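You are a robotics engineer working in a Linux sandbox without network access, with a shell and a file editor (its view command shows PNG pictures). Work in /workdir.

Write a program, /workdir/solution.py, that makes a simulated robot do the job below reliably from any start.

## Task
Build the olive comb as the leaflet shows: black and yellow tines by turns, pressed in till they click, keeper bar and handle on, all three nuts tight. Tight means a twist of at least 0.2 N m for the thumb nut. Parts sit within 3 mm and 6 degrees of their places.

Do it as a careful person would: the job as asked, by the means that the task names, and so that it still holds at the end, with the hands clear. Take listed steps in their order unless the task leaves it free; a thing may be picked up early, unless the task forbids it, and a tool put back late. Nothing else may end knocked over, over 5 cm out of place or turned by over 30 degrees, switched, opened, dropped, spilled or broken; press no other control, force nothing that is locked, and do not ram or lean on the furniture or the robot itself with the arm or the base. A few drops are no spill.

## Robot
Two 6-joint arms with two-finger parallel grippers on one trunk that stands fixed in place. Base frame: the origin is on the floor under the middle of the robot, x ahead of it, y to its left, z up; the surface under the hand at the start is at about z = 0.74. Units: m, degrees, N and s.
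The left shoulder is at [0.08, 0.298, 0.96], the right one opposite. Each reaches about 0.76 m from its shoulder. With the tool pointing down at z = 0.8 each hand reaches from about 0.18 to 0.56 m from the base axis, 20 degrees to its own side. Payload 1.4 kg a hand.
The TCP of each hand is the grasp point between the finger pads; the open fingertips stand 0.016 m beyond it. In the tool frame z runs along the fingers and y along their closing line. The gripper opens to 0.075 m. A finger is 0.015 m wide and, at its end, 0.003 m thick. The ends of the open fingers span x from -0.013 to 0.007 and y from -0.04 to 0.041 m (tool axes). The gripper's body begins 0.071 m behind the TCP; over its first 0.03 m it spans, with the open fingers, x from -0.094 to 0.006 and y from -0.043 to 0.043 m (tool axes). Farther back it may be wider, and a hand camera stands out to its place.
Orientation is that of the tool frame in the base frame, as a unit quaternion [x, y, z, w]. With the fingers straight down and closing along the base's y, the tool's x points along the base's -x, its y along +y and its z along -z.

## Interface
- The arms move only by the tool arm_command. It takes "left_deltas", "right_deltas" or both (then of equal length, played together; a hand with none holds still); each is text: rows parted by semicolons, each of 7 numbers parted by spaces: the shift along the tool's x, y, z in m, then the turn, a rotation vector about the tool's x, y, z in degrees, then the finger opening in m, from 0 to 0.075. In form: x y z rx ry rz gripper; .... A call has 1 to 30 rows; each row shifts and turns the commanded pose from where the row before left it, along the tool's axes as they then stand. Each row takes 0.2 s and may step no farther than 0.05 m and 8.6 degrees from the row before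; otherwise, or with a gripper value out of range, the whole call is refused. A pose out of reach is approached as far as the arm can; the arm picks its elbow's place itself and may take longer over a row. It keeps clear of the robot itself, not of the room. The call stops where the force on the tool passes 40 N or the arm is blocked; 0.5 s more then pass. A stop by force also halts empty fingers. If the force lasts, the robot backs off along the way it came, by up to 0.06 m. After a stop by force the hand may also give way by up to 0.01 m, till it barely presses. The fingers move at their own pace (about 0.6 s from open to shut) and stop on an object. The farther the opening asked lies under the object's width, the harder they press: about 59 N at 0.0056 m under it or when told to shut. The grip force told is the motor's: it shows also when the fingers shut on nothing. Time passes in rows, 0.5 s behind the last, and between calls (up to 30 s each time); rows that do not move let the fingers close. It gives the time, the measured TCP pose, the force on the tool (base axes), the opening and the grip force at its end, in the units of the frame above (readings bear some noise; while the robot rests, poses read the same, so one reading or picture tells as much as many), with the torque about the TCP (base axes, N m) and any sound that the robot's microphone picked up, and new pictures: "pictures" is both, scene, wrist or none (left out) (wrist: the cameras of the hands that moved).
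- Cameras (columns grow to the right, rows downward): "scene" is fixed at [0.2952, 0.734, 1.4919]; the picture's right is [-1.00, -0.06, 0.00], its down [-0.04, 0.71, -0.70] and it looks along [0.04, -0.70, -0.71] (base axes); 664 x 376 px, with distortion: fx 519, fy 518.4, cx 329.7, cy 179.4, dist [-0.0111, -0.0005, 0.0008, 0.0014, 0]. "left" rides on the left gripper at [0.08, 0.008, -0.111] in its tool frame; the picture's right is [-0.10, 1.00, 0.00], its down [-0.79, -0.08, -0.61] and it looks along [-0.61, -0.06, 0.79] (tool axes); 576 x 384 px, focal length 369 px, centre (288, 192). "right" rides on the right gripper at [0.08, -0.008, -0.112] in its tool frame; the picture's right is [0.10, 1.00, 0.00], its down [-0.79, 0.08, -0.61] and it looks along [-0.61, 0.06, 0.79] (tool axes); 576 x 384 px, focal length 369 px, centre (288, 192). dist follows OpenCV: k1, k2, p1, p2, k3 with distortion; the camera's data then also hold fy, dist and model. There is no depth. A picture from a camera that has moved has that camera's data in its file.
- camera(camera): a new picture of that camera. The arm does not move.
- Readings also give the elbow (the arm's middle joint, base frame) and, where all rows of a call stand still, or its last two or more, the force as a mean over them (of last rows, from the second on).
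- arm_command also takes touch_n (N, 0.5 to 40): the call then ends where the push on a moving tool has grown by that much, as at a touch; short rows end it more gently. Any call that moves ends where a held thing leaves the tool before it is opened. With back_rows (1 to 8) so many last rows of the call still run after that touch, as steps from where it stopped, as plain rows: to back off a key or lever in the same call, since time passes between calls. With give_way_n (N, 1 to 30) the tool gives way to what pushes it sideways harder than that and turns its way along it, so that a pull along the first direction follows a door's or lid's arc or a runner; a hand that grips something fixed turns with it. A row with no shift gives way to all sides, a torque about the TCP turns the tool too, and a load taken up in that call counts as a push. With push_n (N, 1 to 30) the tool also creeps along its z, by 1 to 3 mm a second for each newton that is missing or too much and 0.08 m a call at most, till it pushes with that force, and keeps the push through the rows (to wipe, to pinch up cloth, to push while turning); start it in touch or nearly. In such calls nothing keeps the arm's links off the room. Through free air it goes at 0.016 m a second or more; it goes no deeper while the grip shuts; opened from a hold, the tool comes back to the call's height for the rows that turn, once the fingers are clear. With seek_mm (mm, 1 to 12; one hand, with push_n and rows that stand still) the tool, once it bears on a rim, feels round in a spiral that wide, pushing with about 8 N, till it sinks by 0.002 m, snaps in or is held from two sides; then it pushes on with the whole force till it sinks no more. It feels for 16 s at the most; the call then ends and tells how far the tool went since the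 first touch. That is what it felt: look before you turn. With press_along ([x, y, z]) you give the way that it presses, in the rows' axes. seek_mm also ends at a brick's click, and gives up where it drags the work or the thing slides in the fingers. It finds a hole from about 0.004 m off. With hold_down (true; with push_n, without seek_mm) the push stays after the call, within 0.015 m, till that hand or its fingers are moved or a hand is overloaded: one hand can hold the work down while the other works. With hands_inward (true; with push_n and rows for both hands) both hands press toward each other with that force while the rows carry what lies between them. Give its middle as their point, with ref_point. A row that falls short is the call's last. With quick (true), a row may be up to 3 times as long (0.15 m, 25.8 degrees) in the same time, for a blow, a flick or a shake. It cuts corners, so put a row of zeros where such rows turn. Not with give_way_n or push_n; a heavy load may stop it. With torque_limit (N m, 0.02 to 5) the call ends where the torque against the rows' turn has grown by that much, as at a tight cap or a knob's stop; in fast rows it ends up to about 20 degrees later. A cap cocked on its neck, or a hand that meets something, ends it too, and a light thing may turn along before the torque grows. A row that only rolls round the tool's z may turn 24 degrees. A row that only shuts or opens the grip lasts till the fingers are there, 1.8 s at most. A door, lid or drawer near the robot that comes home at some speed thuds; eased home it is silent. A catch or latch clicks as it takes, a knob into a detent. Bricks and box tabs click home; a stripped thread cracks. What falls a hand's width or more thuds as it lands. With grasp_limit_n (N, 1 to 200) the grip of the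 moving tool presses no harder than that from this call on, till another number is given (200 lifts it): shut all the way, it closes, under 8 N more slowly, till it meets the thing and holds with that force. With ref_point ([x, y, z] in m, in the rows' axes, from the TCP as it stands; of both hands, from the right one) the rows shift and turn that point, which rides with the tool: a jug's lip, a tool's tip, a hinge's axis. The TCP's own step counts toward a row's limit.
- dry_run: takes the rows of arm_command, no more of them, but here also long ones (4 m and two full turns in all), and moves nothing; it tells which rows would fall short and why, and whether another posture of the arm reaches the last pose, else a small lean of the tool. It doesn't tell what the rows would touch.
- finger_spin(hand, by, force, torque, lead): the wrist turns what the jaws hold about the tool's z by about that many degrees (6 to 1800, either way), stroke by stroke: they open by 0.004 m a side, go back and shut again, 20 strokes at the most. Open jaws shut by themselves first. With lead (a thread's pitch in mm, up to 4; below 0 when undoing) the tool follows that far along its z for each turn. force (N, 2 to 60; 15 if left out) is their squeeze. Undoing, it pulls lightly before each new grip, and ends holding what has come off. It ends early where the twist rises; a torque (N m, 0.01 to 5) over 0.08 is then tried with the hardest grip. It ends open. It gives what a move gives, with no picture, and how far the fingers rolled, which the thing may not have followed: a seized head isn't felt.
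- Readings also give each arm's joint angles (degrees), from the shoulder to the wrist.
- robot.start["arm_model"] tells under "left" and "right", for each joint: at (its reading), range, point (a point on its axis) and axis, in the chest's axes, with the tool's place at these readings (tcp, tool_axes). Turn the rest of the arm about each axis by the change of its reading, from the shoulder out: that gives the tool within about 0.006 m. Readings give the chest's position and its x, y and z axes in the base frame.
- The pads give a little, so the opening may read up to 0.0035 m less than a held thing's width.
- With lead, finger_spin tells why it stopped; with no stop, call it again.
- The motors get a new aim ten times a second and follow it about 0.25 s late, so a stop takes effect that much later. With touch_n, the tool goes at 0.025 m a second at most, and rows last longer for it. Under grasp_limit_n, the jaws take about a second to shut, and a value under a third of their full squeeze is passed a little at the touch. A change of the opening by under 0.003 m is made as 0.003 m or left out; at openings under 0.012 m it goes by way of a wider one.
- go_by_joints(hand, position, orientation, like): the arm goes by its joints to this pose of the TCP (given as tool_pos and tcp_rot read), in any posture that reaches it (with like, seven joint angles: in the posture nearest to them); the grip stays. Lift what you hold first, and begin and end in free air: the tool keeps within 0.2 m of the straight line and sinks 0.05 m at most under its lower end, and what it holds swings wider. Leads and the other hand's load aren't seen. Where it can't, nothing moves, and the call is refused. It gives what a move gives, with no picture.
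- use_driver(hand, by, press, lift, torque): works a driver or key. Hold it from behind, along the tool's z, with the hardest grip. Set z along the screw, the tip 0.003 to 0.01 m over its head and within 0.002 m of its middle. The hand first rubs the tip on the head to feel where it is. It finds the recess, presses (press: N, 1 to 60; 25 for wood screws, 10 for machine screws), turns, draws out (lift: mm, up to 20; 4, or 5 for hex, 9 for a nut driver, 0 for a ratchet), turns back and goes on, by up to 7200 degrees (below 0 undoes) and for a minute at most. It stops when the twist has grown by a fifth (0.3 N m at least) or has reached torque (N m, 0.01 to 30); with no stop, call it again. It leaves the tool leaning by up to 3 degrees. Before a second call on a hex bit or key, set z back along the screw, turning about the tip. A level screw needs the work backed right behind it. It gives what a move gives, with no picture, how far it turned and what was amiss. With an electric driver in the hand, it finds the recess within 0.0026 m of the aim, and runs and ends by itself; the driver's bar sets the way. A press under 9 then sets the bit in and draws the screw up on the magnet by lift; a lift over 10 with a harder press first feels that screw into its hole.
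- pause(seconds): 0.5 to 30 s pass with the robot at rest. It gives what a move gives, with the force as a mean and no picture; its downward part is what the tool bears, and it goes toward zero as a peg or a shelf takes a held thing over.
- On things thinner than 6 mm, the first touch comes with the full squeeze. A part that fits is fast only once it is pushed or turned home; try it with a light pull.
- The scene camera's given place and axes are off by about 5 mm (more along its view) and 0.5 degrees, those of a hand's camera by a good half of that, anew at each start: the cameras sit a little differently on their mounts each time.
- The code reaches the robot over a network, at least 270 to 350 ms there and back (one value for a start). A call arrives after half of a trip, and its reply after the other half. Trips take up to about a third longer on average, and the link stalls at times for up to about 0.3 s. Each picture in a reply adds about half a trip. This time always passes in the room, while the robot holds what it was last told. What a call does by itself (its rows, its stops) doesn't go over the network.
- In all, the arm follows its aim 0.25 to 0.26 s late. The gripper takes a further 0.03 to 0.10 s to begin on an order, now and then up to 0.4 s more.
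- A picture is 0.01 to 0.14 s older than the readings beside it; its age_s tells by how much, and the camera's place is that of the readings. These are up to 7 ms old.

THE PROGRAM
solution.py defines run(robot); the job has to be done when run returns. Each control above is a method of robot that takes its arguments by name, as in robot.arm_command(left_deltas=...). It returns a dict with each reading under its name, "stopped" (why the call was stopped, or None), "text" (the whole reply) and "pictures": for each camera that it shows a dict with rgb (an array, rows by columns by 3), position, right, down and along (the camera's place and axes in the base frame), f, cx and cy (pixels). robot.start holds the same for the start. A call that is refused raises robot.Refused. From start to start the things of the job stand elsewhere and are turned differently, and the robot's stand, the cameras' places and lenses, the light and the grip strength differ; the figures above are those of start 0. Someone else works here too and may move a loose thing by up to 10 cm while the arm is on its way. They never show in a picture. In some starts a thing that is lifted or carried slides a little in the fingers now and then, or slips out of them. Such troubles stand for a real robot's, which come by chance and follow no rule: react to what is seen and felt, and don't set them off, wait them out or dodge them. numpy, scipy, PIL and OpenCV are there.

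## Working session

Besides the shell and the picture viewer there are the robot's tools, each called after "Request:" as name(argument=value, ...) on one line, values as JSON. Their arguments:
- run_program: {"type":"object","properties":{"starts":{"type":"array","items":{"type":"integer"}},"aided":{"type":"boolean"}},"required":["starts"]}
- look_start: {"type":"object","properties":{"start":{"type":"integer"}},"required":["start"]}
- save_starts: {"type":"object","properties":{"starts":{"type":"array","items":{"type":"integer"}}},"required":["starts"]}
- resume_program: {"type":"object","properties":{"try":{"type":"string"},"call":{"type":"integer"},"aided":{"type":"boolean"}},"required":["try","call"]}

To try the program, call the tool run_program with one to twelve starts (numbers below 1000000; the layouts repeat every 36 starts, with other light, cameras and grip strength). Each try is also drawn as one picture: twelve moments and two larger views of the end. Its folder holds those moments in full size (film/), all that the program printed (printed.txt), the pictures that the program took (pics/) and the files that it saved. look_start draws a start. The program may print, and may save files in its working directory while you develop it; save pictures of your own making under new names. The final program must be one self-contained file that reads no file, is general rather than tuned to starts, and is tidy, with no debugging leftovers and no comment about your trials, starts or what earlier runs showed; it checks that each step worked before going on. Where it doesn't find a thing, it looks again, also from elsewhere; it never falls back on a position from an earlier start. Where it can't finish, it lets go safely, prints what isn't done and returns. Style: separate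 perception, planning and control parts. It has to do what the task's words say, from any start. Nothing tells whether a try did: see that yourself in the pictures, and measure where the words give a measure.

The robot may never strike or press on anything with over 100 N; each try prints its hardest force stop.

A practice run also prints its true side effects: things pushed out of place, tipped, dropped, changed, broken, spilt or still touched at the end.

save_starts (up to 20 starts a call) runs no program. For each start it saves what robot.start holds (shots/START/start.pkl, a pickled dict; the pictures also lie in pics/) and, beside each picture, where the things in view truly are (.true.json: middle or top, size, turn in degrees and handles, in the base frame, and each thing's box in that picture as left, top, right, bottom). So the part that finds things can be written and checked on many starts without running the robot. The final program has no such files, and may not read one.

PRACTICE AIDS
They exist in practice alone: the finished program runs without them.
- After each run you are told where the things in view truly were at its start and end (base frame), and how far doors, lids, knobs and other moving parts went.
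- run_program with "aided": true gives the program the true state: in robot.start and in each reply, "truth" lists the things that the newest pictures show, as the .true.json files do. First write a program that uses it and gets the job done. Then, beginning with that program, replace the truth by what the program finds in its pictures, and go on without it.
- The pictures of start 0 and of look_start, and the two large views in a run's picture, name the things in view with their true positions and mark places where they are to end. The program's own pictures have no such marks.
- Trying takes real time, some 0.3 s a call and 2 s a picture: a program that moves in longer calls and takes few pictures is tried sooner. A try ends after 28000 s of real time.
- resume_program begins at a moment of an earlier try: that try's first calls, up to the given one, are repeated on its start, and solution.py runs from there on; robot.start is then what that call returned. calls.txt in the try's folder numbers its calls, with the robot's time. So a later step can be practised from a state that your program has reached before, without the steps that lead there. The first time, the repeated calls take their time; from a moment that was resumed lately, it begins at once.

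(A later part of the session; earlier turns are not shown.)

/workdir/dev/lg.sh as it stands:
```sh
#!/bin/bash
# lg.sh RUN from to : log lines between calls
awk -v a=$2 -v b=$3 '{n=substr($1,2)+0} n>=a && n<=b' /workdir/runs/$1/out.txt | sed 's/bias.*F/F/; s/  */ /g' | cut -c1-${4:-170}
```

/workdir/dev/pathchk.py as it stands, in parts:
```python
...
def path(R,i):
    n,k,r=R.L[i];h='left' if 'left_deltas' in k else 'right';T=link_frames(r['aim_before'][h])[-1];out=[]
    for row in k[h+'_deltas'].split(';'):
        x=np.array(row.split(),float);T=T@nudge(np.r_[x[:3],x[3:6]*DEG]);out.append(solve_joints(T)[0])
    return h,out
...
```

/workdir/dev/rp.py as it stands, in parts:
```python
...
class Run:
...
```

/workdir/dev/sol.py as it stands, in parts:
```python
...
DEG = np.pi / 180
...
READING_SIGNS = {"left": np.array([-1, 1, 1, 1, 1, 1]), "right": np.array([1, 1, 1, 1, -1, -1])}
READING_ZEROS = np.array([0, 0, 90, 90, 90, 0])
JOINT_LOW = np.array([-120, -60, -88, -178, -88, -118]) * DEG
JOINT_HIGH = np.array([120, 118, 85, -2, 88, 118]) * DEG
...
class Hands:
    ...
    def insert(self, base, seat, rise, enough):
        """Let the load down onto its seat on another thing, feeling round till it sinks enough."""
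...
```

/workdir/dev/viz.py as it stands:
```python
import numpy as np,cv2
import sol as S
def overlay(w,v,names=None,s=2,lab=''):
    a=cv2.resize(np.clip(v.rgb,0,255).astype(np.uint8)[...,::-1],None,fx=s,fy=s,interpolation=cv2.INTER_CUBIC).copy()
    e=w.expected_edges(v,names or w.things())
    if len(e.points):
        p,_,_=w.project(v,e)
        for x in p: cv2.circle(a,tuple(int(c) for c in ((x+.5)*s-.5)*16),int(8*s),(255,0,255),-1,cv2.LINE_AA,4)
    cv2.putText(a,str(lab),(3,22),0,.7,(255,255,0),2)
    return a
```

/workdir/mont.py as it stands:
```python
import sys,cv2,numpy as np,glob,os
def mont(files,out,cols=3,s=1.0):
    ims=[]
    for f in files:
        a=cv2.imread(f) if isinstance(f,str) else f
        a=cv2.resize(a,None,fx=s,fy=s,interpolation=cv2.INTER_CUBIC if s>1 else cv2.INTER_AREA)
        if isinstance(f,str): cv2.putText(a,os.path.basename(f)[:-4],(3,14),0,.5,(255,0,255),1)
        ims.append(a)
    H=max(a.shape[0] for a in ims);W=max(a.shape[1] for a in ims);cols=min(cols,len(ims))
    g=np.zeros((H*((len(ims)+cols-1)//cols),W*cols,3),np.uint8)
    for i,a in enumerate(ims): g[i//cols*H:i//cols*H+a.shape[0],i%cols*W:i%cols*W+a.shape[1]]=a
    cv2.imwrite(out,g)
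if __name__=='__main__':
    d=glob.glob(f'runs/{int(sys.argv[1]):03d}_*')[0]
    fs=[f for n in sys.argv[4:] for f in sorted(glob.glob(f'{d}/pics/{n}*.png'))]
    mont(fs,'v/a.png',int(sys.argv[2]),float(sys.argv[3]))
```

```bash
cd /workdir && sh dev/lg.sh 046_start752 899 935 190; echo ...; sh dev/lg.sh 046_start752 1105 1142 190
```

```text
[899 2099] track right head True 560/607 [ 0.8 -0.8 0. ] [-0. 0. 0.2] arm [-0.2 0.4 -0.1]
[899 2099] HEIGHT handle 1.34 82/85 [([0.428, -0.283, 0.753], -41.0, 0)]
[899 2099] < sits True
[899 2099] SNAP nut 3
[899 2099] stretch [-0. 0. 0. 0. -0. -0.] [ 0. 0. 0. -0. 0. -0.]
[899 2099] > take nut 3 (1 1 22)
[900 2105] travel r [ 419. -550. 831.] lean 0 miss [-12. -3.1 -8. ] F [-0.3, 0.3, 0.9] gap 35.6
[901 2105] track right nut 3 True 49/49 [ 0.1 0.5 -0. ] [-0. -0. -0.] arm [-0.1 -0.3 0.1]
[902 2108] travel r [ 419. -550. 792.] lean 0 miss [ -8.4 3.8 -14.9] F [-2.4, 1.1, 1.0] gap 42.7
[903 2108] track right nut 3 True 56/61 [ 0.2 0.2 -0. ] [-0. -0. -0.] arm [-0.4 -0.4 0. ]
[904 2111] glide r [ 419. -550. 792.] lean 0 miss [ -7. 5.9 -17.3] F [-3.6, 2.2, 1.0] gap 42.7
[905 2113] glide r [ 419. -550. 792.] lean 0 miss [ -5.9 5.2 -13.4] F [-1.4, -0.9, -0.8] gap 42.7
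[906 2115] glide r [ 419. -550. 792.] lean 0 miss [ -8.7 6.3 -17.9] F [-2.2, 1.8, -0.8] gap 42.7
[907 2117] glide r [ 419. -550. 792.] lean 0 miss [ -6.7 5.6 -14.1] F [-1.8, 1.5, -1.7] gap 42.7
[908 2119] glide r [ 419. -550. 792.] lean 0 miss [ -8.3 5.5 -18. ] F [-1.9, 0.7, 0.4] gap 42.7
[909 2122] travel r [ 419. -550. 761.] lean 0 miss [-7. 4.9 -5.5] F [-2.5, 2.0, 5.3] gap 42.5
[909 2122] TROUBLE the nut 3 is not where it was ['fit', 'take', 'reach_for']
[909 2122] SNAP trouble909
[909 2122] stretch [-0. 0. 0. 0. -0. -0.] [ 0. 0. 0. -0. 0. -0.]
[909 2122] > find_again nut 3
[910 2126] travel r [ 340. -500. 949.] lean 12 miss [ -8.6 8. -14.9] F [6.7, -4.6, 1.0] gap 42.7
[911 2126] recognise right nut 3 True 29/29 29/29 [ 0.3 -0.6 0. ] [0. 0. 0.] arm [-0. 0. -0.]
[911 2126] PLAN (1 ()) cpu 7.08
[911 2126] > take nut 3 (1 1 18)
[912 2139] travel r [ 420. -550. 831.] lean 0 miss [-10.2 6.8 -26.3] F [4.0, -3.3, -0.5] gap 42.7
[913 2139] track right nut 3 True 50/54 [-0.2 -0.3 0. ] [ 0. -0. -0.] arm [ 0.1 0.3 -0.1]
[914 2142] travel r [ 419. -550. 792.] lean 0 miss [ -4.8 6.3 -19.1] F [-4.9, 4.0, 1.2] gap 42.7
[915 2142] track right nut 3 True 61/63 [ 0.1 0.4 -0. ] [-0. 0. 0.] arm [-0.3 -0.9 0.4]
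[916 2144] glide r [ 419. -550. 792.] lean 0 miss [ -6. 4.2 -13.4] F [-6.6, 5.5, 0.2] gap 42.7
[917 2146] glide r [ 419. -550. 792.] lean 0 miss [ -5.1 6. -12.9] F [-3.5, 2.1, 0.3] gap 42.7
[918 2148] glide r [ 419. -550. 792.] lean 0 miss [ -6.1 4.2 -14. ] F [-2.2, 2.5, -0.4] gap 42.7
[919 2150] glide r [ 419. -550. 792.] lean 0 miss [ -5.1 4.9 -12. ] F [-1.9, 2.0, -2.0] gap 42.7
[920 2152] glide r [ 419. -550. 792.] lean 0 miss [ -5.3 5.4 -12. ] F [-1.8, 1.5, -1.3] gap 42.7
[921 2156] travel r [ 419. -550. 761.] lean 0 miss [-6.2 4.3 -5.2] F [-0.8, 0.3, 5.0] gap 42.5
[921 2156] TROUBLE the nut 3 is not where it was ['fit', 'take', 'reach_for']
[921 2156] SNAP trouble921
[921 2156] stretch [-0. 0. 0. 0. -0. -0.] [ 0. 0. 0. -0. 0. -0.]
[921 2156] > find_again nut 3
[922 2161] travel r [ 340. -500. 949.] lean 12 miss [ -8.3 5.4 -14.9] F [1.4, -1.2, -0.4] gap 42.7
[923 2161] recognise right nut 3 True 29/29 29/29 [-3. 1.9 0. ] [0. 0. 0.] arm [ 0.1 -0.1 0. ]
[923 2161] PLAN (1 ()) cpu 8.56
[923 2161] > take nut 3 (1 1 2)
[924 2175] travel r [ 416. -548. 831.] lean 0 miss [ -8.9 6.8 -23.8] F [0.6, -1.2, 1.3] gap 42.7
[925 2175] track right nut 3 True 54/54 [-0.9 -0.1 0. ] [0. 0. 0.] arm [0.5 0.1 0.1]
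[926 2178] travel r [ 416. -548. 792.] lean 0 miss [ -7.7 6.9 -18.6] F [-6.8, 4.0, 1.7] gap 42.7
[927 2178] track right nut 3 True 53/53 [-0. -0.2 -0. ] [0. 0. 0.] arm [-0.1 0.1 0. ]
[928 2181] glide r [ 416. -548. 792.] lean 0 miss [ -4.9 2.6 -11.6] F [-0.1, 0.4, -0.7] gap 42.7
[929 2183] glide r [ 416. -548. 792.] lean 0 miss [ -6. 3.7 -12.4] F [0.3, 0.0, -0.8] gap 42.7
[930 2184] glide r [ 416. -548. 792.] lean 0 miss [ -7.6 4.4 -15.5] F [-2.1, 0.8, 0.6] gap 42.7
[931 2186] glide r [ 416. -548. 792.] lean 0 miss [ -5.5 3.3 -13. ] F [-0.9, -1.1, -1.9] gap 42.7
[932 2188] glide r [ 416. -548. 792.] lean 0 miss [ -5.4 3.7 -11.3] F [-2.4, 1.4, -1.2] gap 42.7
[933 2192] travel r [ 416. -548. 761.] lean 0 miss [-6.2 3.2 -5.5] F [-3.6, 2.8, 5.1] gap 42.5
[933 2192] TROUBLE the nut 3 is not where it was ['fit', 'take', 'reach_for']
[933 2192] SNAP trouble933
[933 2192] stretch [-0. 0. 0. 0. -0. -0.] [ 0. 0. 0. -0. 0. -0.]
[933 2192] > find_again nut 3
[934 2197] travel r [ 336. -498. 949.] lean 12 miss [ -8. 6.5 -14.1] F [6.3, -5.6, 1.7] gap 42.7
[935 2197] recognise right nut 3 True 29/29 29/29 [-4.4 3.9 -0. ] [0. 0. 0.] arm [ 0.1 -0.1 0. ]
[935 2197] PLAN (1 ()) cpu 10.44
[935 2197] > take nut 3 (1 1 15)
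...
[1105 2530] glide r [ 470. -232. 794.] lean 21 miss [ 0.3 0.4 -5.9] F [-0.8, -1.2, -1.6] gap 26.0
[1106 2531] glide r [ 470. -232. 794.] lean 21 miss [ 0.9 -0.3 -5.2] F [0.4, 0.9, -1.2] gap 26.0
[1107 2533] glide r [ 470. -232. 794.] lean 21 miss [ 1.2 0.2 -6. ] F [-2.1, 0.2, 0.9] gap 26.0
[1108 2534] glide r [ 470. -232. 794.] lean 21 miss [-0.3 -0.4 -5.6] F [-0.1, -0.8, -1.0] gap 26.0
[1109 2536] glide r [ 470. -232. 794.] lean 21 miss [ 1.1 0.1 -5.7] F [-1.9, -0.2, 0.3] gap 26.0
[1110 2538] glide r [ 470. -232. 775.] lean 21 miss [1.3 0.2 5.3] F [-4.7, -0.9, 9.0] gap 26.0
[1110 2538] > let_go head (0.000 -0.062 90)
[1112 2546] travel r [ 200. -500. 1000.] lean 0 miss [-13.2 3.6 -5.8] F [4.6, -3.1, 2.4] gap 35.9
[1113 2553] travel l [364. -51. 849.] lean 46 miss [-1.1 -4.6 -2.1] F [0.4, 0.0, 1.1] gap 36.1
[1114 2553] track left head True 353/413 [1. 0.3 0. ] [ 0. -0. 0.1] arm [-0.5 0.1 -0.7]
[1115 2558] travel l [402. -85. 800.] lean 46 miss [-0.3 -0.4 0.2] F [1.6, -3.0, 0.9] gap 43.1
[1116 2558] track left head True 295/357 291/356 [0.5 0.1 0. ] [ 0. 0. -0.] arm [-0.5 0.1 -0.9]
[1117 2563] travel l [403. -85. 800.] lean 46 miss [-1.8 0.5 -0.7] F [-0.1, 0.5, 1.1] gap 43.1
[1118 2564] glide l [403. -85. 800.] lean 46 miss [ 0.4 0.4 -1.2] F [-2.3, 0.6, 1.2] gap 43.1
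[1119 2567] > run_down
[1122 2577] travel r [ 485. -262. 833.] lean 30 miss [ -6.8 4.4 -11.3] F [0.9, -0.3, 0.9] gap 35.9
[1123 2577] track right head True 778/864 [-0.6 -0.4 0. ] [-0. 0. -0.1] arm [ 0.7 -0.3 -0.2]
[1124 2581] travel r [ 475. -236. 785.] lean 30 miss [ -3.4 0.4 -10. ] F [-3.9, -1.5, 5.9] gap 35.9
[1124 2581] POST left [ 0.3 0.6 -1.1] [2.8, -2.8, 3.5] room 36
[1125 2582] TROUBLE the head is not where it was ['tighten', 'run_down', '_aim2', 'aim', 'reach_for']
[1125 2582] SNAP trouble1125
[1125 2582] stretch [-0. 0. 0. 0. -0. -0.] [ 0. 0. 0. -0. 0. -0.]
[1125 2582] > find_again head
[1127 2590] travel l [ 200. 500. 1000.] lean 0 miss [-5.1 -1. 0.1] F [0.8, -0.4, -1.8] gap 36.1
[1128 2596] travel r [ 425. -212. 949.] lean 12 miss [ -9.6 -1.7 -13.6] F [8.5, 2.1, 2.0] gap 35.9
[1129 2596] recognise right head True 650/731 650/731 516/648 [ 0.4 -0.9 0. ] [ 0. -0. -0.1] arm [ 0. 0. -0.]
[1129 2596] PLAN (1 ()) cpu 8.18
[1130 2615] travel r [ 200. -500. 1000.] lean 0 miss [-14.6 3.3 -18.4] F [0.3, 1.3, 0.4] gap 35.9
[1131 2622] travel l [364. -53. 849.] lean 46 miss [-1. -6.2 -1.6] F [2.1, -1.1, 1.1] gap 36.1
[1132 2622] track left head True 347/401 [-0.3 0.1 0. ] [ 0. -0. 0.1] arm [ 0.1 -0.1 -0.2]
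[1133 2626] travel l [402. -86. 800.] lean 46 miss [-1.2 -2.4 1. ] F [-0.3, -0.5, 0.3] gap 43.1
[1134 2626] track left head True 286/354 293/356 [ 0. 0.1 -0. ] [0. 0. 0.] arm [-0.2 -0.1 0.3]
[1135 2631] travel l [402. -86. 800.] lean 46 miss [ 0.7 -0.3 1.4] F [-4.2, 3.9, 2.8] gap 43.1
[1136 2634] > run_down
[1138 2641] travel r [ 482. -240. 840.] lean 10 miss [-13.2 4.3 -29.2] F [-6.3, 0.1, 2.4] gap 35.9
[1139 2641] track right head True 580/628 [-0.4 0.1 -0. ] [-0. 0. 0.] arm [ 0.5 -0.6 0.3]
[1140 2646] travel r [ 474. -233. 786.] lean 10 miss [-9.5 -0.6 10.4] F [-1.6, -2.7, 11.7] gap 35.6
[1140 2646] POST left [-0.3 0.5 -0.6] [1.8, -1.1, 1.9] room 43
[1141 2647] TROUBLE the head is not where it was ['tighten', 'run_down', '_aim2', 'aim', 'reach_for']
[1141 2647] SNAP trouble1141
[1141 2647] stretch [-0. 0. 0. 0. -0. -0.] [ 0. 0. 0. -0. 0. -0.]
[1141 2647] > find_again head
```

```bash
cd /workdir && grep -E "(travel|glide) r" runs/046_start752/out.txt | awk 'NR%6==0' | sed 's/  */ /g' | cut -c1-175 | head -60; grep TEXT runs/046_start752/out.txt | cut -c1-200 | grep -v click | head -30
```

```text
[14 34] travel r [ 557. -311. 897.] lean 24 miss [-0.8 -0.1 3.3] bias [-0. -0.3 0.7 -0.5 0.1 0.1] [1. 0.8 1. 1.2 0.7 0.7] F [-3.6, 1.1, -1.4] gap 75.0
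[36 95] travel r [ 579. -131. 915.] lean 36 miss [-0.3 -1.5 1.5] bias [-0.2 -0.1 0.2 -0.2 0. -0. ] [1.2 0.6 0.8 1.7 0.6 0.6] F [-11.8, -4.4, -2.3] gap 75.0
[48 153] glide r [ 543. -483. 759.] lean 53 miss [-1.7 -0.3 0.2] bias [ 0.1 0.2 -0.2 -0.6 -0.7 -0.5] [1.2 0.6 0.8 1.7 0.9 0.6] F [-2.7, -0.8, 1.1] gap 31.7
[59 180] travel r [ 543. -501. 760.] lean 10 miss [-0.4 -0.9 0.7] bias [ 0.3 -0.7 0.6 -0.3 0. -0.1] [1. 1.4 1.6 1.7 0.9 0.5] F [-12.0, 4.8, 0.8] gap 47.5
[70 208] glide r [487. 77. 799.] lean 30 miss [-0. -0.9 -0.6] bias [ 0.1 0. -0.4 0.1 0. -0.2] [1. 1.3 1.6 1.7 1. 0.5] F [0.3, 0.9, -1.3] gap 25.7
[154 405] travel r [494. 48. 869.] lean 38 miss [ 0.2 -5.9 -1.5] bias [ 0.2 -0.1 0.2 -0.1 0. -0.1] [1. 1.3 1.3 1. 1. 0.5] F [-0.1, 0.4, 1.0] gap 18.9
[165 430] glide r [ 480. -158. 820.] lean 38 miss [ 0.8 -0.4 1.9] bias [ 0.2 0.1 -0. -0.1 -0.1 -0.1] [1. 1.3 1. 0.7 1.2 0.5] F [-1.7, -0.5, 3.4] gap 9.0
[177 465] travel r [ 466. -121. 839.] lean 46 miss [0.1 0. 0.3] bias [ 0.2 0.1 -0.4 0. -0.2 0.1] [0.8 1.3 0.9 0.5 1.2 0.5] F [-0.8, 0.5, 2.3] gap 8.8
[253 660] glide r [ 441. -353. 758.] lean 0 miss [-0.2 0.2 -1.1] bias [ 0.5 -0.3 -0. -0.1 -0.2 -0.5] [0.9 1.3 1.1 0.8 1.2 0.5] F [-1.6, 0.0, -0.9] gap 39.8
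[263 684] glide r [453. -63. 860.] lean 0 miss [0.4 1.1 1. ] bias [ 0.2 -0.6 -0.9 0.2 -0.4 -0.1] [0.9 1.3 1. 0.8 1. 0.5] F [1.4, -0.1, -0.8] gap 23.8
[271 708] travel r [ 624. -297. 820.] lean 30 miss [ 0.7 0.2 -1.1] bias [ 0.3 -0.2 -0.1 0.1 0. -0.2] [0.9 1.3 1. 0.8 1. 0.5] F [-2.6, -0.4, 1.0] gap 32.8
[283 734] glide r [398. 69. 799.] lean 30 miss [ 0.8 -0.2 6.7] bias [ 0.1 0.2 -0.5 0.1 0. -0.1] [0.9 1.3 1. 0.8 1. 0.5] F [-0.9, -0.8, 3.5] gap 26.2
[556 1326] travel r [ 569. -189. 830.] lean 0 miss [-1.9 -0.2 -7.6] bias [-0. -0.8 0.3 -0.8 0.2 0.3] [0.8 1.3 1.1 0.8 1. 0.5] F [-0.8, 0.6, 0.4] gap 15.2
[569 1356] travel r [ 385. -530. 936.] lean 0 miss [1.3 0.4 1.8] bias [-0.3 -0.4 0.6 -1. 0.9 0.2] [0.9 1.3 1.1 0.9 0.9 0.5] F [0.5, 0.5, 0.4] gap 35.6
[579 1380] glide r [ 414. -547. 757.] lean 40 miss [-0.1 -0.6 1.6] bias [ 0.2 0.6 -0.4 -0.8 0.5 -0.6] [0.8 1.3 1.2 1. 0.8 0.5] F [1.6, 0.2, 2.7] gap 26.2
[590 1403] travel r [513. -35. 760.] lean 20 miss [-0.1 -1.4 0.5] bias [-0.1 -0.3 -0.5 -0.2 0.2 0.2] [0.8 1.3 1. 0.9 0.9 0.5] F [-2.0, -0.7, 0.5] gap 48.2
[600 1433] travel r [444. -34. 820.] lean 30 miss [-0.2 -1.9 -1.3] bias [-0.2 -0.5 0. -0.6 0. 0.3] [0.9 1.3 1. 0.9 0.9 0.5] F [0.5, 0.1, 0.6] gap 41.8
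[611 1464] travel r [ 552. -380. 826.] lean 20 miss [ 0.8 -0.7 1.6] bias [-0.1 -0.4 0.2 -0.7 0.8 -0. ] [0.8 1.3 1. 0.9 0.9 0.5] F [-1.2, 1.3, 1.5] gap 40.7
[623 1488] glide r [400. -91. 820.] lean 20 miss [ 0.4 -0.4 0.1] bias [-0.2 -0.6 0.2 -0.9 0. 0.1] [0.9 1.3 1. 0.9 0.9 0.5] F [2.2, 1.8, -0.7] gap 26.0
[864 2034] travel r [ 475. -453. 829.] lean 10 miss [ -8.3 10.8 -27. ] bias [ 0.1 0.2 -2. 2. -0. -0. ] [0.9 1.3 1. 0.9 1. 0.5] F [-0.3, 0.3, 1.0] gap 36.5
[872 2048] glide r [ 485. -459. 793.] lean 10 miss [ -6.8 1.9 -12.9] bias [ 0.1 0.1 -3. 3. -0.1 0.1] [0.9 1.2 1.2 1.3 0.9 0.5] F [1.8, -0.4, -1.8] gap 42.5
[879 2061] glide r [ 485. -459. 760.] lean 10 miss [-5.5 2. -3.8] bias [ 0. 1.5 -3. 3. -0.1 -0.2] [0.8 1.3 1.2 1.3 0.9 0.5] F [-1.5, -0.7, 8.3] gap 42.5
[887 2077] glide r [ 436. -272. 788.] lean 9 miss [ 0.7 0.5 -7.2] bias [-0.7 -1.3 -3. 3. -0.2 0.9] [0.8 1.3 1.5 1.4 0.9 0.5] F [-0.6, -0.3, -2.3] gap 25.5
[894 2089] glide r [ 435. -273. 789.] lean 8 miss [-0.2 -0.3 -7.6] bias [-0.8 -1.3 -3. 3. -0.3 0.7] [0.8 1.3 1.5 1.4 1. 0.5] F [-2.9, 0.4, -1.2] gap 25.5
[904 2111] glide r [ 419. -550. 792.] lean 0 miss [ -7. 5.9 -17.3] bias [ 0.4 0.6 -3. 3. 0.1 -0.3] [0.8 1.3 1.6 1.6 1. 0.5] F [-3.6, 2.2, 1.0] gap 42.7
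[910 2126] travel r [ 340. -500. 949.] lean 12 miss [ -8.6 8. -14.9] bias [ 0.3 2. -3. 3. -0.2 -0.5] [0.8 1.2 1.5 1.5 1. 0.5] F [6.7, -4.6, 1.0] gap 42.7
[919 2150] glide r [ 419. -550. 792.] lean 0 miss [ -5.1 4.9 -12. ] bias [ 0.4 0.3 -3. 3. -0.1 -0.4] [0.7 1.2 1.7 1.8 0.9 0.5] F [-1.9, 2.0, -2.0] gap 42.7
[928 2181] glide r [ 416. -548. 792.] lean 0 miss [ -4.9 2.6 -11.6] bias [ 0.2 0.1 -3. 3. 0.1 -0.2] [0.7 1.2 1.6 1.8 0.9 0.5] F [-0.1, 0.4, -0.7] gap 42.7
[934 2197] travel r [ 336. -498. 949.] lean 12 miss [ -8. 6.5 -14.1] bias [ 0.3 1.6 -3. 3. -0.1 -0.3] [0.7 1.3 1.6 1.7 0.9 0.5] F [6.3, -5.6, 1.7] gap 42.7
[943 2225] glide r [ 411. -543. 792.] lean 0 miss [ -1.9 3.3 -11.7] bias [ 0.5 -0.4 -3. 3. -0.1 -0.4] [0.7 1.3 1.8 2. 0.9 0.5] F [-0.8, 2.0, 0.8] gap 42.7
[949 2237] glide r [ 411. -543. 761.] lean 0 miss [-2.3 2.1 -4.8] bias [ 0.5 -0.1 -3. 3. -0.4 -0.5] [0.7 1.3 1.8 2. 0.9 0.5] F [-1.0, 1.2, 1.4] gap 42.7
[957 2254] glide r [ 472. -231. 793.] lean 0 miss [-7.6 1.6 -4.9] bias [-0.8 1.1 -3. 3. -1.2 0.5] [0.7 1.3 1.9 2. 1. 0.5] F [-0.5, 0.1, 5.8] gap 26.0
[964 2265] glide r [ 472. -232. 793.] lean 0 miss [-7.6 0.5 -4.9] bias [-0.9 1.2 -3. 3. -2.7 0.7] [0.7 1.3 1.9 2. 1. 0.5] F [-4.4, 0.7, 6.2] gap 26.0
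[971 2277] glide r [ 473. -232. 793.] lean 0 miss [-6.4 -0.7 -5. ] bias [-1.1 1.3 -3. 3. -3. 0.9] [0.7 1.3 1.9 2. 1. 0.5] F [-0.2, 2.3, 7.3] gap 26.0
[978 2288] glide r [ 472. -233. 793.] lean 0 miss [-5.5 -1.1 -4.5] bias [-1. 1.4 -3. 3. -2.5 0.6] [0.7 1.2 1.9 2. 1. 0.5] F [-0.2, 0.4, 6.5] gap 26.0
[985 2300] glide r [ 473. -232. 793.] lean 0 miss [-6.3 -1.2 -5.1] bias [-0.9 1.4 -3. 3. -2.2 0.7] [0.7 1.2 1.9 2. 1. 0.5] F [-9.0, -0.3, 8.8] gap 26.0
[991 2310] glide r [ 473. -232. 793.] lean 0 miss [-5.5 -2.1 -4.3] bias [-0.6 1.3 -3. 3. -1.9 0.6] [0.7 1.2 1.9 2. 1. 0.5] F [6.8, 0.5, 4.4] gap 26.0
[998 2322] glide r [ 472. -232. 793.] lean 0 miss [-3.5 -0.7 -5.5] bias [-0.5 1.3 -3. 3. 0. 0.5] [0.7 1.2 1.9 2. 1. 0.6] F [-2.7, -0.3, 6.6] gap 26.0
[1005 2333] glide r [ 471. -231. 793.] lean 0 miss [-2.2 -0.2 -5. ] bias [-0.2 1.4 -3. 3. 0.2 0.4] [0.7 1.2 1.9 2. 1. 0.6] F [-7.6, -0.3, 7.6] gap 26.0
[1012 2345] glide r [ 473. -231. 793.] lean 0 miss [-4. 0.1 -4.5] bias [-0.2 1.6 -3. 3. -0. 0.4] [0.7 1.2 1.9 2. 1. 0.5] F [2.8, -0.9, 5.3] gap 26.0
[1019 2356] glide r [ 472. -229. 793.] lean 0 miss [-2.4 -1.1 -5.2] bias [ 0.1 2. -3. 3. -0.2 0.4] [0.7 1.2 1.9 2. 1. 0.5] F [-1.4, -2.2, 9.4] gap 26.0
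[1026 2367] glide r [ 471. -231. 793.] lean 0 miss [-1.4 1.4 -4.3] bias [-0.2 1.3 -3. 3. -0.1 0.5] [0.7 1.2 1.9 2. 1. 0.6] F [0.2, -0.3, 2.8] gap 26.0
[1032 2377] travel r [ 473. -230. 848.] lean 0 miss [ -9.7 -1.2 -21.1] bias [-0.5 1. -3. 3. -0.2 0.7] [0.7 1.2 1.9 2. 1. 0.6] F [3.2, -1.2, -2.2] gap 26.0
[1039 2390] glide r [ 472. -230. 793.] lean 0 miss [-7. -0.1 -5.5] bias [-0.5 1.1 -3. 3. -0.5 0.6] [0.7 1.2 2. 2.1 1. 0.6] F [-2.1, -0.3, 3.2] gap 26.0
[1046 2402] glide r [ 474. -230. 774.] lean 1 miss [-8. -0.9 12.1] bias [-0.5 1.1 -3. 3. -0.7 0.4] [0.7 1.2 2. 2.1 1. 0.6] F [-5.8, -1.0, 14.5] gap 26.0
[1053 2413] glide r [ 470. -229. 793.] lean 1 miss [-4.8 -0.6 -5.6] bias [-0.4 1.2 -3. 3. -0.7 0.5] [0.7 1.2 2. 2.1 1. 0.6] F [-5.6, -1.3, 8.1] gap 26.0
[1060 2425] glide r [ 473. -233. 793.] lean 1 miss [-6.5 0.5 -4.9] bias [-0.6 1.3 -3. 3. -1.1 0.7] [0.7 1.2 2. 2.1 1.1 0.6] F [-3.1, 0.5, 4.0] gap 26.0
[1067 2437] glide r [ 473. -229. 793.] lean 1 miss [-6.3 -1. -4.6] bias [-0.5 1.3 -3. 3. -1.5 0.6] [0.7 1.2 2. 2.1 1.1 0.6] F [5.2, -0.1, 3.1] gap 26.0
[1074 2454] glide r [ 411. -543. 755.] lean 1 miss [-13.5 -1.6 0.3] bias [ 0.5 1.4 -3. 3. -0.5 -0.6] [0.7 1.2 2. 2.1 1.1 0.6] F [0.1, -3.7, 12.1] gap 26.0
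[1085 2492] glide r [ 388. -537. 793.] lean 20 miss [ -3.2 4.3 -17.2] bias [ 0.3 -0.1 -3. 3. -0.1 -0.1] [0.7 1.2 2.1 2.2 1.1 0.6] F [2.9, -2.1, -3.0] gap 42.9
[1091 2504] glide r [ 388. -537. 760.] lean 20 miss [-0.2 0.7 -3.1] bias [ 0.4 -0.7 -3. 3. -0.2 -0.1] [0.7 1.2 2.1 2.3 1.1 0.6] F [-5.1, 3.3, 2.3] gap 42.9
[1099 2520] glide r [ 470. -232. 794.] lean 21 miss [-0.2 0. -7.4] bias [-0.6 -1. -3. 3. 0.5 0.8] [0.7 1.2 2.1 2.3 1.1 0.6] F [0.3, -0.8, -1.3] gap 26.0
[1106 2531] glide r [ 470. -232. 794.] lean 21 miss [ 0.9 -0.3 -5.2] bias [-0.7 -1. -3. 3. 0.5 0.7] [0.7 1.2 2.1 2.4 1.1 0.6] F [0.4, 0.9, -1.2] gap 26.0
[1122 2577] travel r [ 485. -262. 833.] lean 30 miss [ -6.8 4.4 -11.3] bias [-0.5 0.8 -3. 3. 0. 0.7] [0.7 1.2 2.1 2.4 1. 0.6] F [0.9, -0.3, 0.9] gap 35.9
[1144 2660] travel r [ 424. -213. 949.] lean 12 miss [ -7.1 0.6 -24.7] bias [-0.8 1.9 -3. 3. 0. 1.3] [0.7 1.2 2.1 2.4 1. 0.6] F [2.4, 0.7, 0.7] gap 35.9
[1170 2767] travel r [ 445. -249. 833.] lean 30 miss [ -8.3 2.4 -30.7] bias [-0.5 1.6 -3. 3. 0.3 0.9] [0.7 1.2 2.1 2.4 1. 0.6] F [-1.9, 0.2, -0.8] gap 35.9
[1194 2852] travel r [ 422. -212. 949.] lean 12 miss [ -7.2 1.5 -26.8] bias [-1. 1.9 -3. 3. 0.3 1.4] [0.6 1.2 2.1 2.4 1. 0.6] F [2.4, -0.4, -0.7] gap 35.9
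[1215 2941] travel r [ 445. -260. 826.] lean 20 miss [ -7.8 1.9 -25. ] bias [-0.8 0.8 -3. 3. 0.2 0.8] [0.6 1.2 2.2 2.4 1. 0.5] F [-1.5, -0.7, 1.1] gap 35.9
[1223 2957] glide r [ 460. -242. 793.] lean 20 miss [ 1.8 -0.2 -5.5] bias [-0.7 -0.8 -3. 3. 0.4 0.9] [0.6 1.2 2.3 2.6 1. 0.5] F [-1.6, 0.1, -2.1] gap 48.0
[1229 2969] glide r [ 460. -242. 760.] lean 20 miss [ 1.6 0.3 -2.7] bias [-0.6 -0.7 -3. 3. 0.1 0.9] [0.6 1.2 2.3 2.6 1. 0.5] F [-2.7, -1.0, 5.0] gap 48.0
[78 228]   TEXT  heard: snap
[92 264]   TEXT  heard: snap
[105 295]   TEXT  heard: snap
[117 324]   TEXT  heard: snap
[151 390]   TEXT  heard: snap
[166 434]   TEXT  heard: snap
[180 472]   TEXT  heard: snap
[195 516]   TEXT  heard: snap
[210 555]   TEXT  heard: snap
[227 599]   TEXT  heard: snap
[244 640]   TEXT  heard: snap
[478 1167]   TEXT stopped in row 3 (left hand): the torque grew by the amount asked; the commanded pose is now the measured one 
[791 1892]   TEXT stopped in row 7 (left hand): the torque grew by the amount asked; the commanded pose is now the measured one 
[859 2006]   TEXT  right hand out of reach, approached as far as the arm can: row 1 (row 1: the arm can't take that pose from this posture; short by 0.0 m and 3.0 degrees)
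```

```bash
cd /workdir && awk -F'[][ ]' '$2>=850 && $2<=866' runs/046_start752/out.txt | sed 's/  */ /g' | cut -c1-230; python - <<'E'
import sys; sys.path.insert(0,'dev')
from rp import *
R=Run('046_start752')
for i in range(854,863):
    n,k,r=R.L[i]
    if n=='camera': print(i,'cam'); continue
    key=[x for x in k if 'deltas' in x][0]
    rows=np.array([[float(v) for v in row.split()] for row in k[key].split(';')])
    print(i,key,len(rows),{a:b for a,b in k.items() if 'deltas' not in a}, r['right_joint angles'], r['right_tool_pos'], 'aim before',(r['aim_before']['right']/DEG).round(1))
    if i in (859,860): np.set_printoptions(precision=4); print(rows[:4]); print([l for l in r['text'].split('\n') if 'reach' in l])
print(JOINT_LOW/DEG,JOINT_HIGH/DEG,READING_ZEROS,READING_SIGNS)
E
grep -h "out of reach" runs/04[2-6]*/out.txt runs/03[5-9]*/out.txt | cut -c1-260 | head -30
```

```text
[851 1995] > twist left [ 0.41 -0.09 0.78]
[851 1995] < twist 0.3534
[852 1996] > twist left [ 0.41 -0.09 0.78]
[852 1996] < twist 0.4224
[853 1998] > twist left [ 0.41 -0.09 0.78]
[853 1998] < twist 0.4206
[854 1999] > twist left [ 0.41 -0.09 0.78]
[854 1999] < twist 0.4255
[855 2000] > twist left [ 0.41 -0.09 0.78]
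[855 2000] < twist 0.5547
[856 2001] > twist left [ 0.41 -0.09 0.78]
[856 2001] < twist 0.5064
[858 2004] < wring 0.5064
[858 2004] WRUNG nut 2 lean 30 nut nan head 0 W 0.51 at nan
[859 2006] TEXT right hand out of reach, approached as far as the arm can: row 1 (row 1: the arm can't take that pose from this posture; short by 0.0 m and 3.0 degrees)
[859 2006] > sits left nut 2
[860 2012] travel r [ 200. -500. 1000.] lean 0 miss [ -9.2 5.1 -22.3] bias [ 1. 1. -1. 1. 0.2 -1. ] [0.9 1.3 1. 0.9 1. 0.5] F [1.7, -1.9, 0.6] gap 36.5
[861 2016] travel l [351. -25. 916.] lean 24 miss [ 0.4 -1.5 1.3] bias [ 0.3 -0.2 0.3 -0.3 -0.6 -1.1] [0.7 1.2 1.4 1.6 0.9 0.4] F [1.9, -2.6, -1.0] gap 36.1
[862 2016] track left head True 228/269 228/271 [ 0.1 -0.3 -0. ] [-0. -0. -0.5] arm [-0.3 -0.1 0. ]
[862 2016] HEIGHT nut 2 0.21 35/35 [([0.62, -0.279, 0.789], 27.0, 0)]
[862 2016] < sits True
[862 2016] SNAP handle
[862 2016] stretch [-0. 0. 0. 0. -0. -0.] [ 0. 0. 0. -0. 0. -0.]
[862 2016] PLAN (2 ()) cpu 5.84
[862 2016] > take handle (1 2 0)
[863 2029] travel l [ 200. 500. 1000.] lean 0 miss [-5.3 -2.8 -1.3] bias [-0.4 0.8 -0.7 -0.1 -0.1 -0.3] [0.7 1.2 1.4 1.6 0.9 0.4] F [1.7, 2.0, -0.6] gap 36.1
[864 2034] travel r [ 475. -453. 829.] lean 10 miss [ -8.3 10.8 -27. ] bias [ 0.1 0.2 -2. 2. -0. -0. ] [0.9 1.3 1. 0.9 1. 0.5] F [-0.3, 0.3, 1.0] gap 36.5
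[865 2034] track right handle True 157/157 [ 0.2 -0. 0. ] [-0. 0. 0.1] arm [ 0.2 0.4 -0.7]
[866 2037] travel r [ 485. -459. 793.] lean 10 miss [ -8.3 5.4 -18.8] bias [-0. -0. -2.7 2.7 0. 0.3] [0.9 1.3 1. 0.9 1. 0.5] F [-0.2, 0.5, 2.0] gap 42.5
854 left_deltas 2 {} [6.2, 58.4, 0.0, 60.2, 37.0, 111.6, 41.9] [0.6183, -0.2738, 0.8024] aim before [  6.3  60.2 -29.  -53.  -21.  -41.8]
855 left_deltas 2 {} [6.2, 58.4, 0.0, 60.2, 37.0, 111.6, 41.9] [0.6183, -0.2739, 0.8025] aim before [  6.3  60.2 -29.  -53.  -21.  -41.8]
856 left_deltas 2 {} [6.2, 58.4, 0.0, 60.2, 37.0, 111.6, 41.9] [0.6182, -0.274, 0.8024] aim before [  6.3  60.2 -29.  -53.  -21.  -41.8]
857 left_deltas 3 {} [6.2, 58.4, 0.0, 60.2, 37.0, 111.6, 41.9] [0.6182, -0.274, 0.8026] aim before [  6.3  60.2 -29.  -53.  -21.  -41.8]
858 left_deltas 2 {'grasp_limit_n': 200} [6.2, 58.4, 0.0, 60.2, 37.0, 111.6, 41.9] [0.6183, -0.274, 0.8027] aim before [  6.3  60.2 -29.  -53.  -21.  -41.8]
859 right_deltas 2 {'grasp_limit_n': 200} [6.0, 58.2, 0.0, 60.1, 37.1, 111.7, 41.9] [0.6184, -0.2756, 0.8041] aim before [  6.3  60.2 -29.  -53.  -21.  -41.8]
[[-0.     0.     0.     0.    -0.     0.     0.036]
 [-0.     0.     0.     0.    -0.     0.     0.036]]
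["right hand out of reach, approached as far as the arm can: row 1 (row 1: the arm can't take that pose from this posture; short by 0.0 m and 3.0 degrees)"]
860 right_deltas 26 {} [-56.5, 0.2, 0.0, 104.2, 73.3, 90.4, -1.3] [0.1899, -0.5004, 0.9795] aim before [  6.   58.1 -29.6 -53.1 -21.7 -41.9]
[[-0.0068  0.002  -0.0092 -0.3152 -0.5024  0.0372  0.036 ]
 [-0.0061  0.0003 -0.0096  0.0009  0.0009 -0.0005  0.036 ]
 [-0.0091  0.0004 -0.0144  0.0014  0.0014 -0.0008  0.036 ]
 [-0.0101  0.0004 -0.016   0.0012  0.0008 -0.0004  0.036 ]]
[]
861 left_deltas 16 {} [-56.5, 0.2, 0.0, 104.2, 73.3, 90.4, -1.3] [0.1899, -0.5004, 0.9795] aim before [-55.6   2.4   6.7 -11.1  -0.1   0.3]
862 cam
[-120.  -60.  -88. -178.  -88. -118.] [120. 118.  85.  -2.  88. 118.] [ 0  0 90 90 90  0] {'left': array([-1,  1,  1,  1,  1,  1]), 'right': array([ 1,  1,  1,  1, -1, -1])}
[859 2006]   TEXT  right hand out of reach, approached as far as the arm can: row 1 (row 1: the arm can't take that pose from this posture; short by 0.0 m and 3.0 degrees)
[160 1003]   TEXT  left hand out of reach, approached as far as the arm can: row 12 (row 12: joint 6 at its end (1 is at the shoulder); short by 0.001 m and 9.0 degrees)
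[162 1006]   TEXT  left hand out of reach, approached as far as the arm can: row 1 (row 1: joint 6 at its end (1 is at the shoulder); short by 0.007 m and 4.0 degrees)
[164 1008]   TEXT  left hand out of reach, approached as far as the arm can: row 1 (row 1: joint 6 at its end (1 is at the shoulder); short by 0.014 m and 7.0 degrees)
[795 2010]   TEXT  right hand out of reach, approached as far as the arm can: row 9 (row 9: the arm would meet the other arm; short by 0.0 m and 8.0 degrees)
[801 2031]   TEXT  right hand out of reach, approached as far as the arm can: row 5 (row 5: the arm would meet the other arm; short by 0.001 m and 8.0 degrees)
[803 2040]   TEXT  left hand out of reach, approached as far as the arm can: row 3 (row 3: the arm would meet the other arm; short by 0.021 m and 0.0 degrees)
[804 2048]   TEXT  right hand out of reach, approached as far as the arm can: row 1 (row 1: the arm would meet the other arm; short by 0.01 m and 0.0 degrees)
[929 2402]   TEXT  right hand out of reach, approached as far as the arm can: row 2 (row 2: the arm would meet the other arm; short by 0.007 m and 1.0 degrees)
[931 2405]   TEXT  right hand out of reach, approached as far as the arm can: row 1 (row 1: the arm would meet the other arm; short by 0.027 m and 6.0 degrees)
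[932 2406]   TEXT  right hand out of reach, approached as far as the arm can: row 1 (row 1: the arm would meet the other arm; short by 0.024 m and 5.0 degrees)
[947 2436]   TEXT  right hand out of reach, approached as far as the arm can: row 2 (row 2: the arm would meet the other arm; short by 0.006 m and 1.0 degrees)
[949 2438]   TEXT  right hand out of reach, approached as far as the arm can: row 1 (row 1: the arm would meet the other arm; short by 0.028 m and 7.0 degrees)
[950 2440]   TEXT  right hand out of reach, approached as far as the arm can: row 1 (row 1: the arm would meet the other arm; short by 0.024 m and 5.0 degrees)
[967 2473]   TEXT  right hand out of reach, approached as far as the arm can: row 2 (row 2: the arm would meet the other arm; short by 0.007 m and 1.0 degrees)
[969 2475]   TEXT  right hand out of reach, approached as far as the arm can: row 1 (row 1: the arm would meet the other arm; short by 0.027 m and 6.0 degrees)
[970 2476]   TEXT  right hand out of reach, approached as far as the arm can: row 1 (row 1: the arm would meet the other arm; short by 0.023 m and 5.0 degrees)
[985 2507]   TEXT  right hand out of reach, approached as far as the arm can: row 2 (row 2: the arm would meet the other arm; short by 0.008 m and 1.0 degrees)
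[987 2510]   TEXT  right hand out of reach, approached as far as the arm can: row 1 (row 1: the arm would meet the other arm; short by 0.027 m and 6.0 degrees)
[988 2511]   TEXT  right hand out of reach, approached as far as the arm can: row 1 (row 1: the arm would meet the other arm; short by 0.023 m and 5.0 degrees)
[1001 2538]   TEXT  right hand out of reach, approached as far as the arm can: row 2 (row 2: the arm would meet the other arm; short by 0.007 m and 1.0 degrees)
[1003 2541]   TEXT  right hand out of reach, approached as far as the arm can: row 1 (row 1: the arm would meet the other arm; short by 0.027 m and 6.0 degrees)
[1004 2542]   TEXT  right hand out of reach, approached as far as the arm can: row 1 (row 1: the arm would meet the other arm; short by 0.023 m and 5.0 degrees)
[1019 2572]   TEXT  right hand out of reach, approached as far as the arm can: row 3 (row 3: the arm would meet the other arm; short by 0.009 m and 1.0 degrees)
[1021 2575]   TEXT  right hand out of reach, approached as far as the arm can: row 1 (row 1: the arm would meet the other arm; short by 0.027 m and 6.0 degrees)
[1022 2576]   TEXT  right hand out of reach, approached as far as the arm can: row 1 (row 1: the arm would meet the other arm; short by 0.022 m and 5.0 degrees)
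[1036 2605]   TEXT  right hand out of reach, approached as far as the arm can: row 3 (row 3: the arm would meet the other arm; short by 0.008 m and 1.0 degrees)
[1038 2608]   TEXT  right hand out of reach, approached as far as the arm can: row 1 (row 1: the arm would meet the other arm; short by 0.027 m and 6.0 degrees)
[1039 2609]   TEXT  right hand out of reach, approached as far as the arm can: row 1 (row 1: the arm would meet the other arm; short by 0.023 m and 5.0 degrees)
[1076 2709]   TEXT  right hand out of reach, approached as far as the arm can: row 2 (row 2: the arm would meet the other arm; short by 0.005 m and 1.0 degrees)
```

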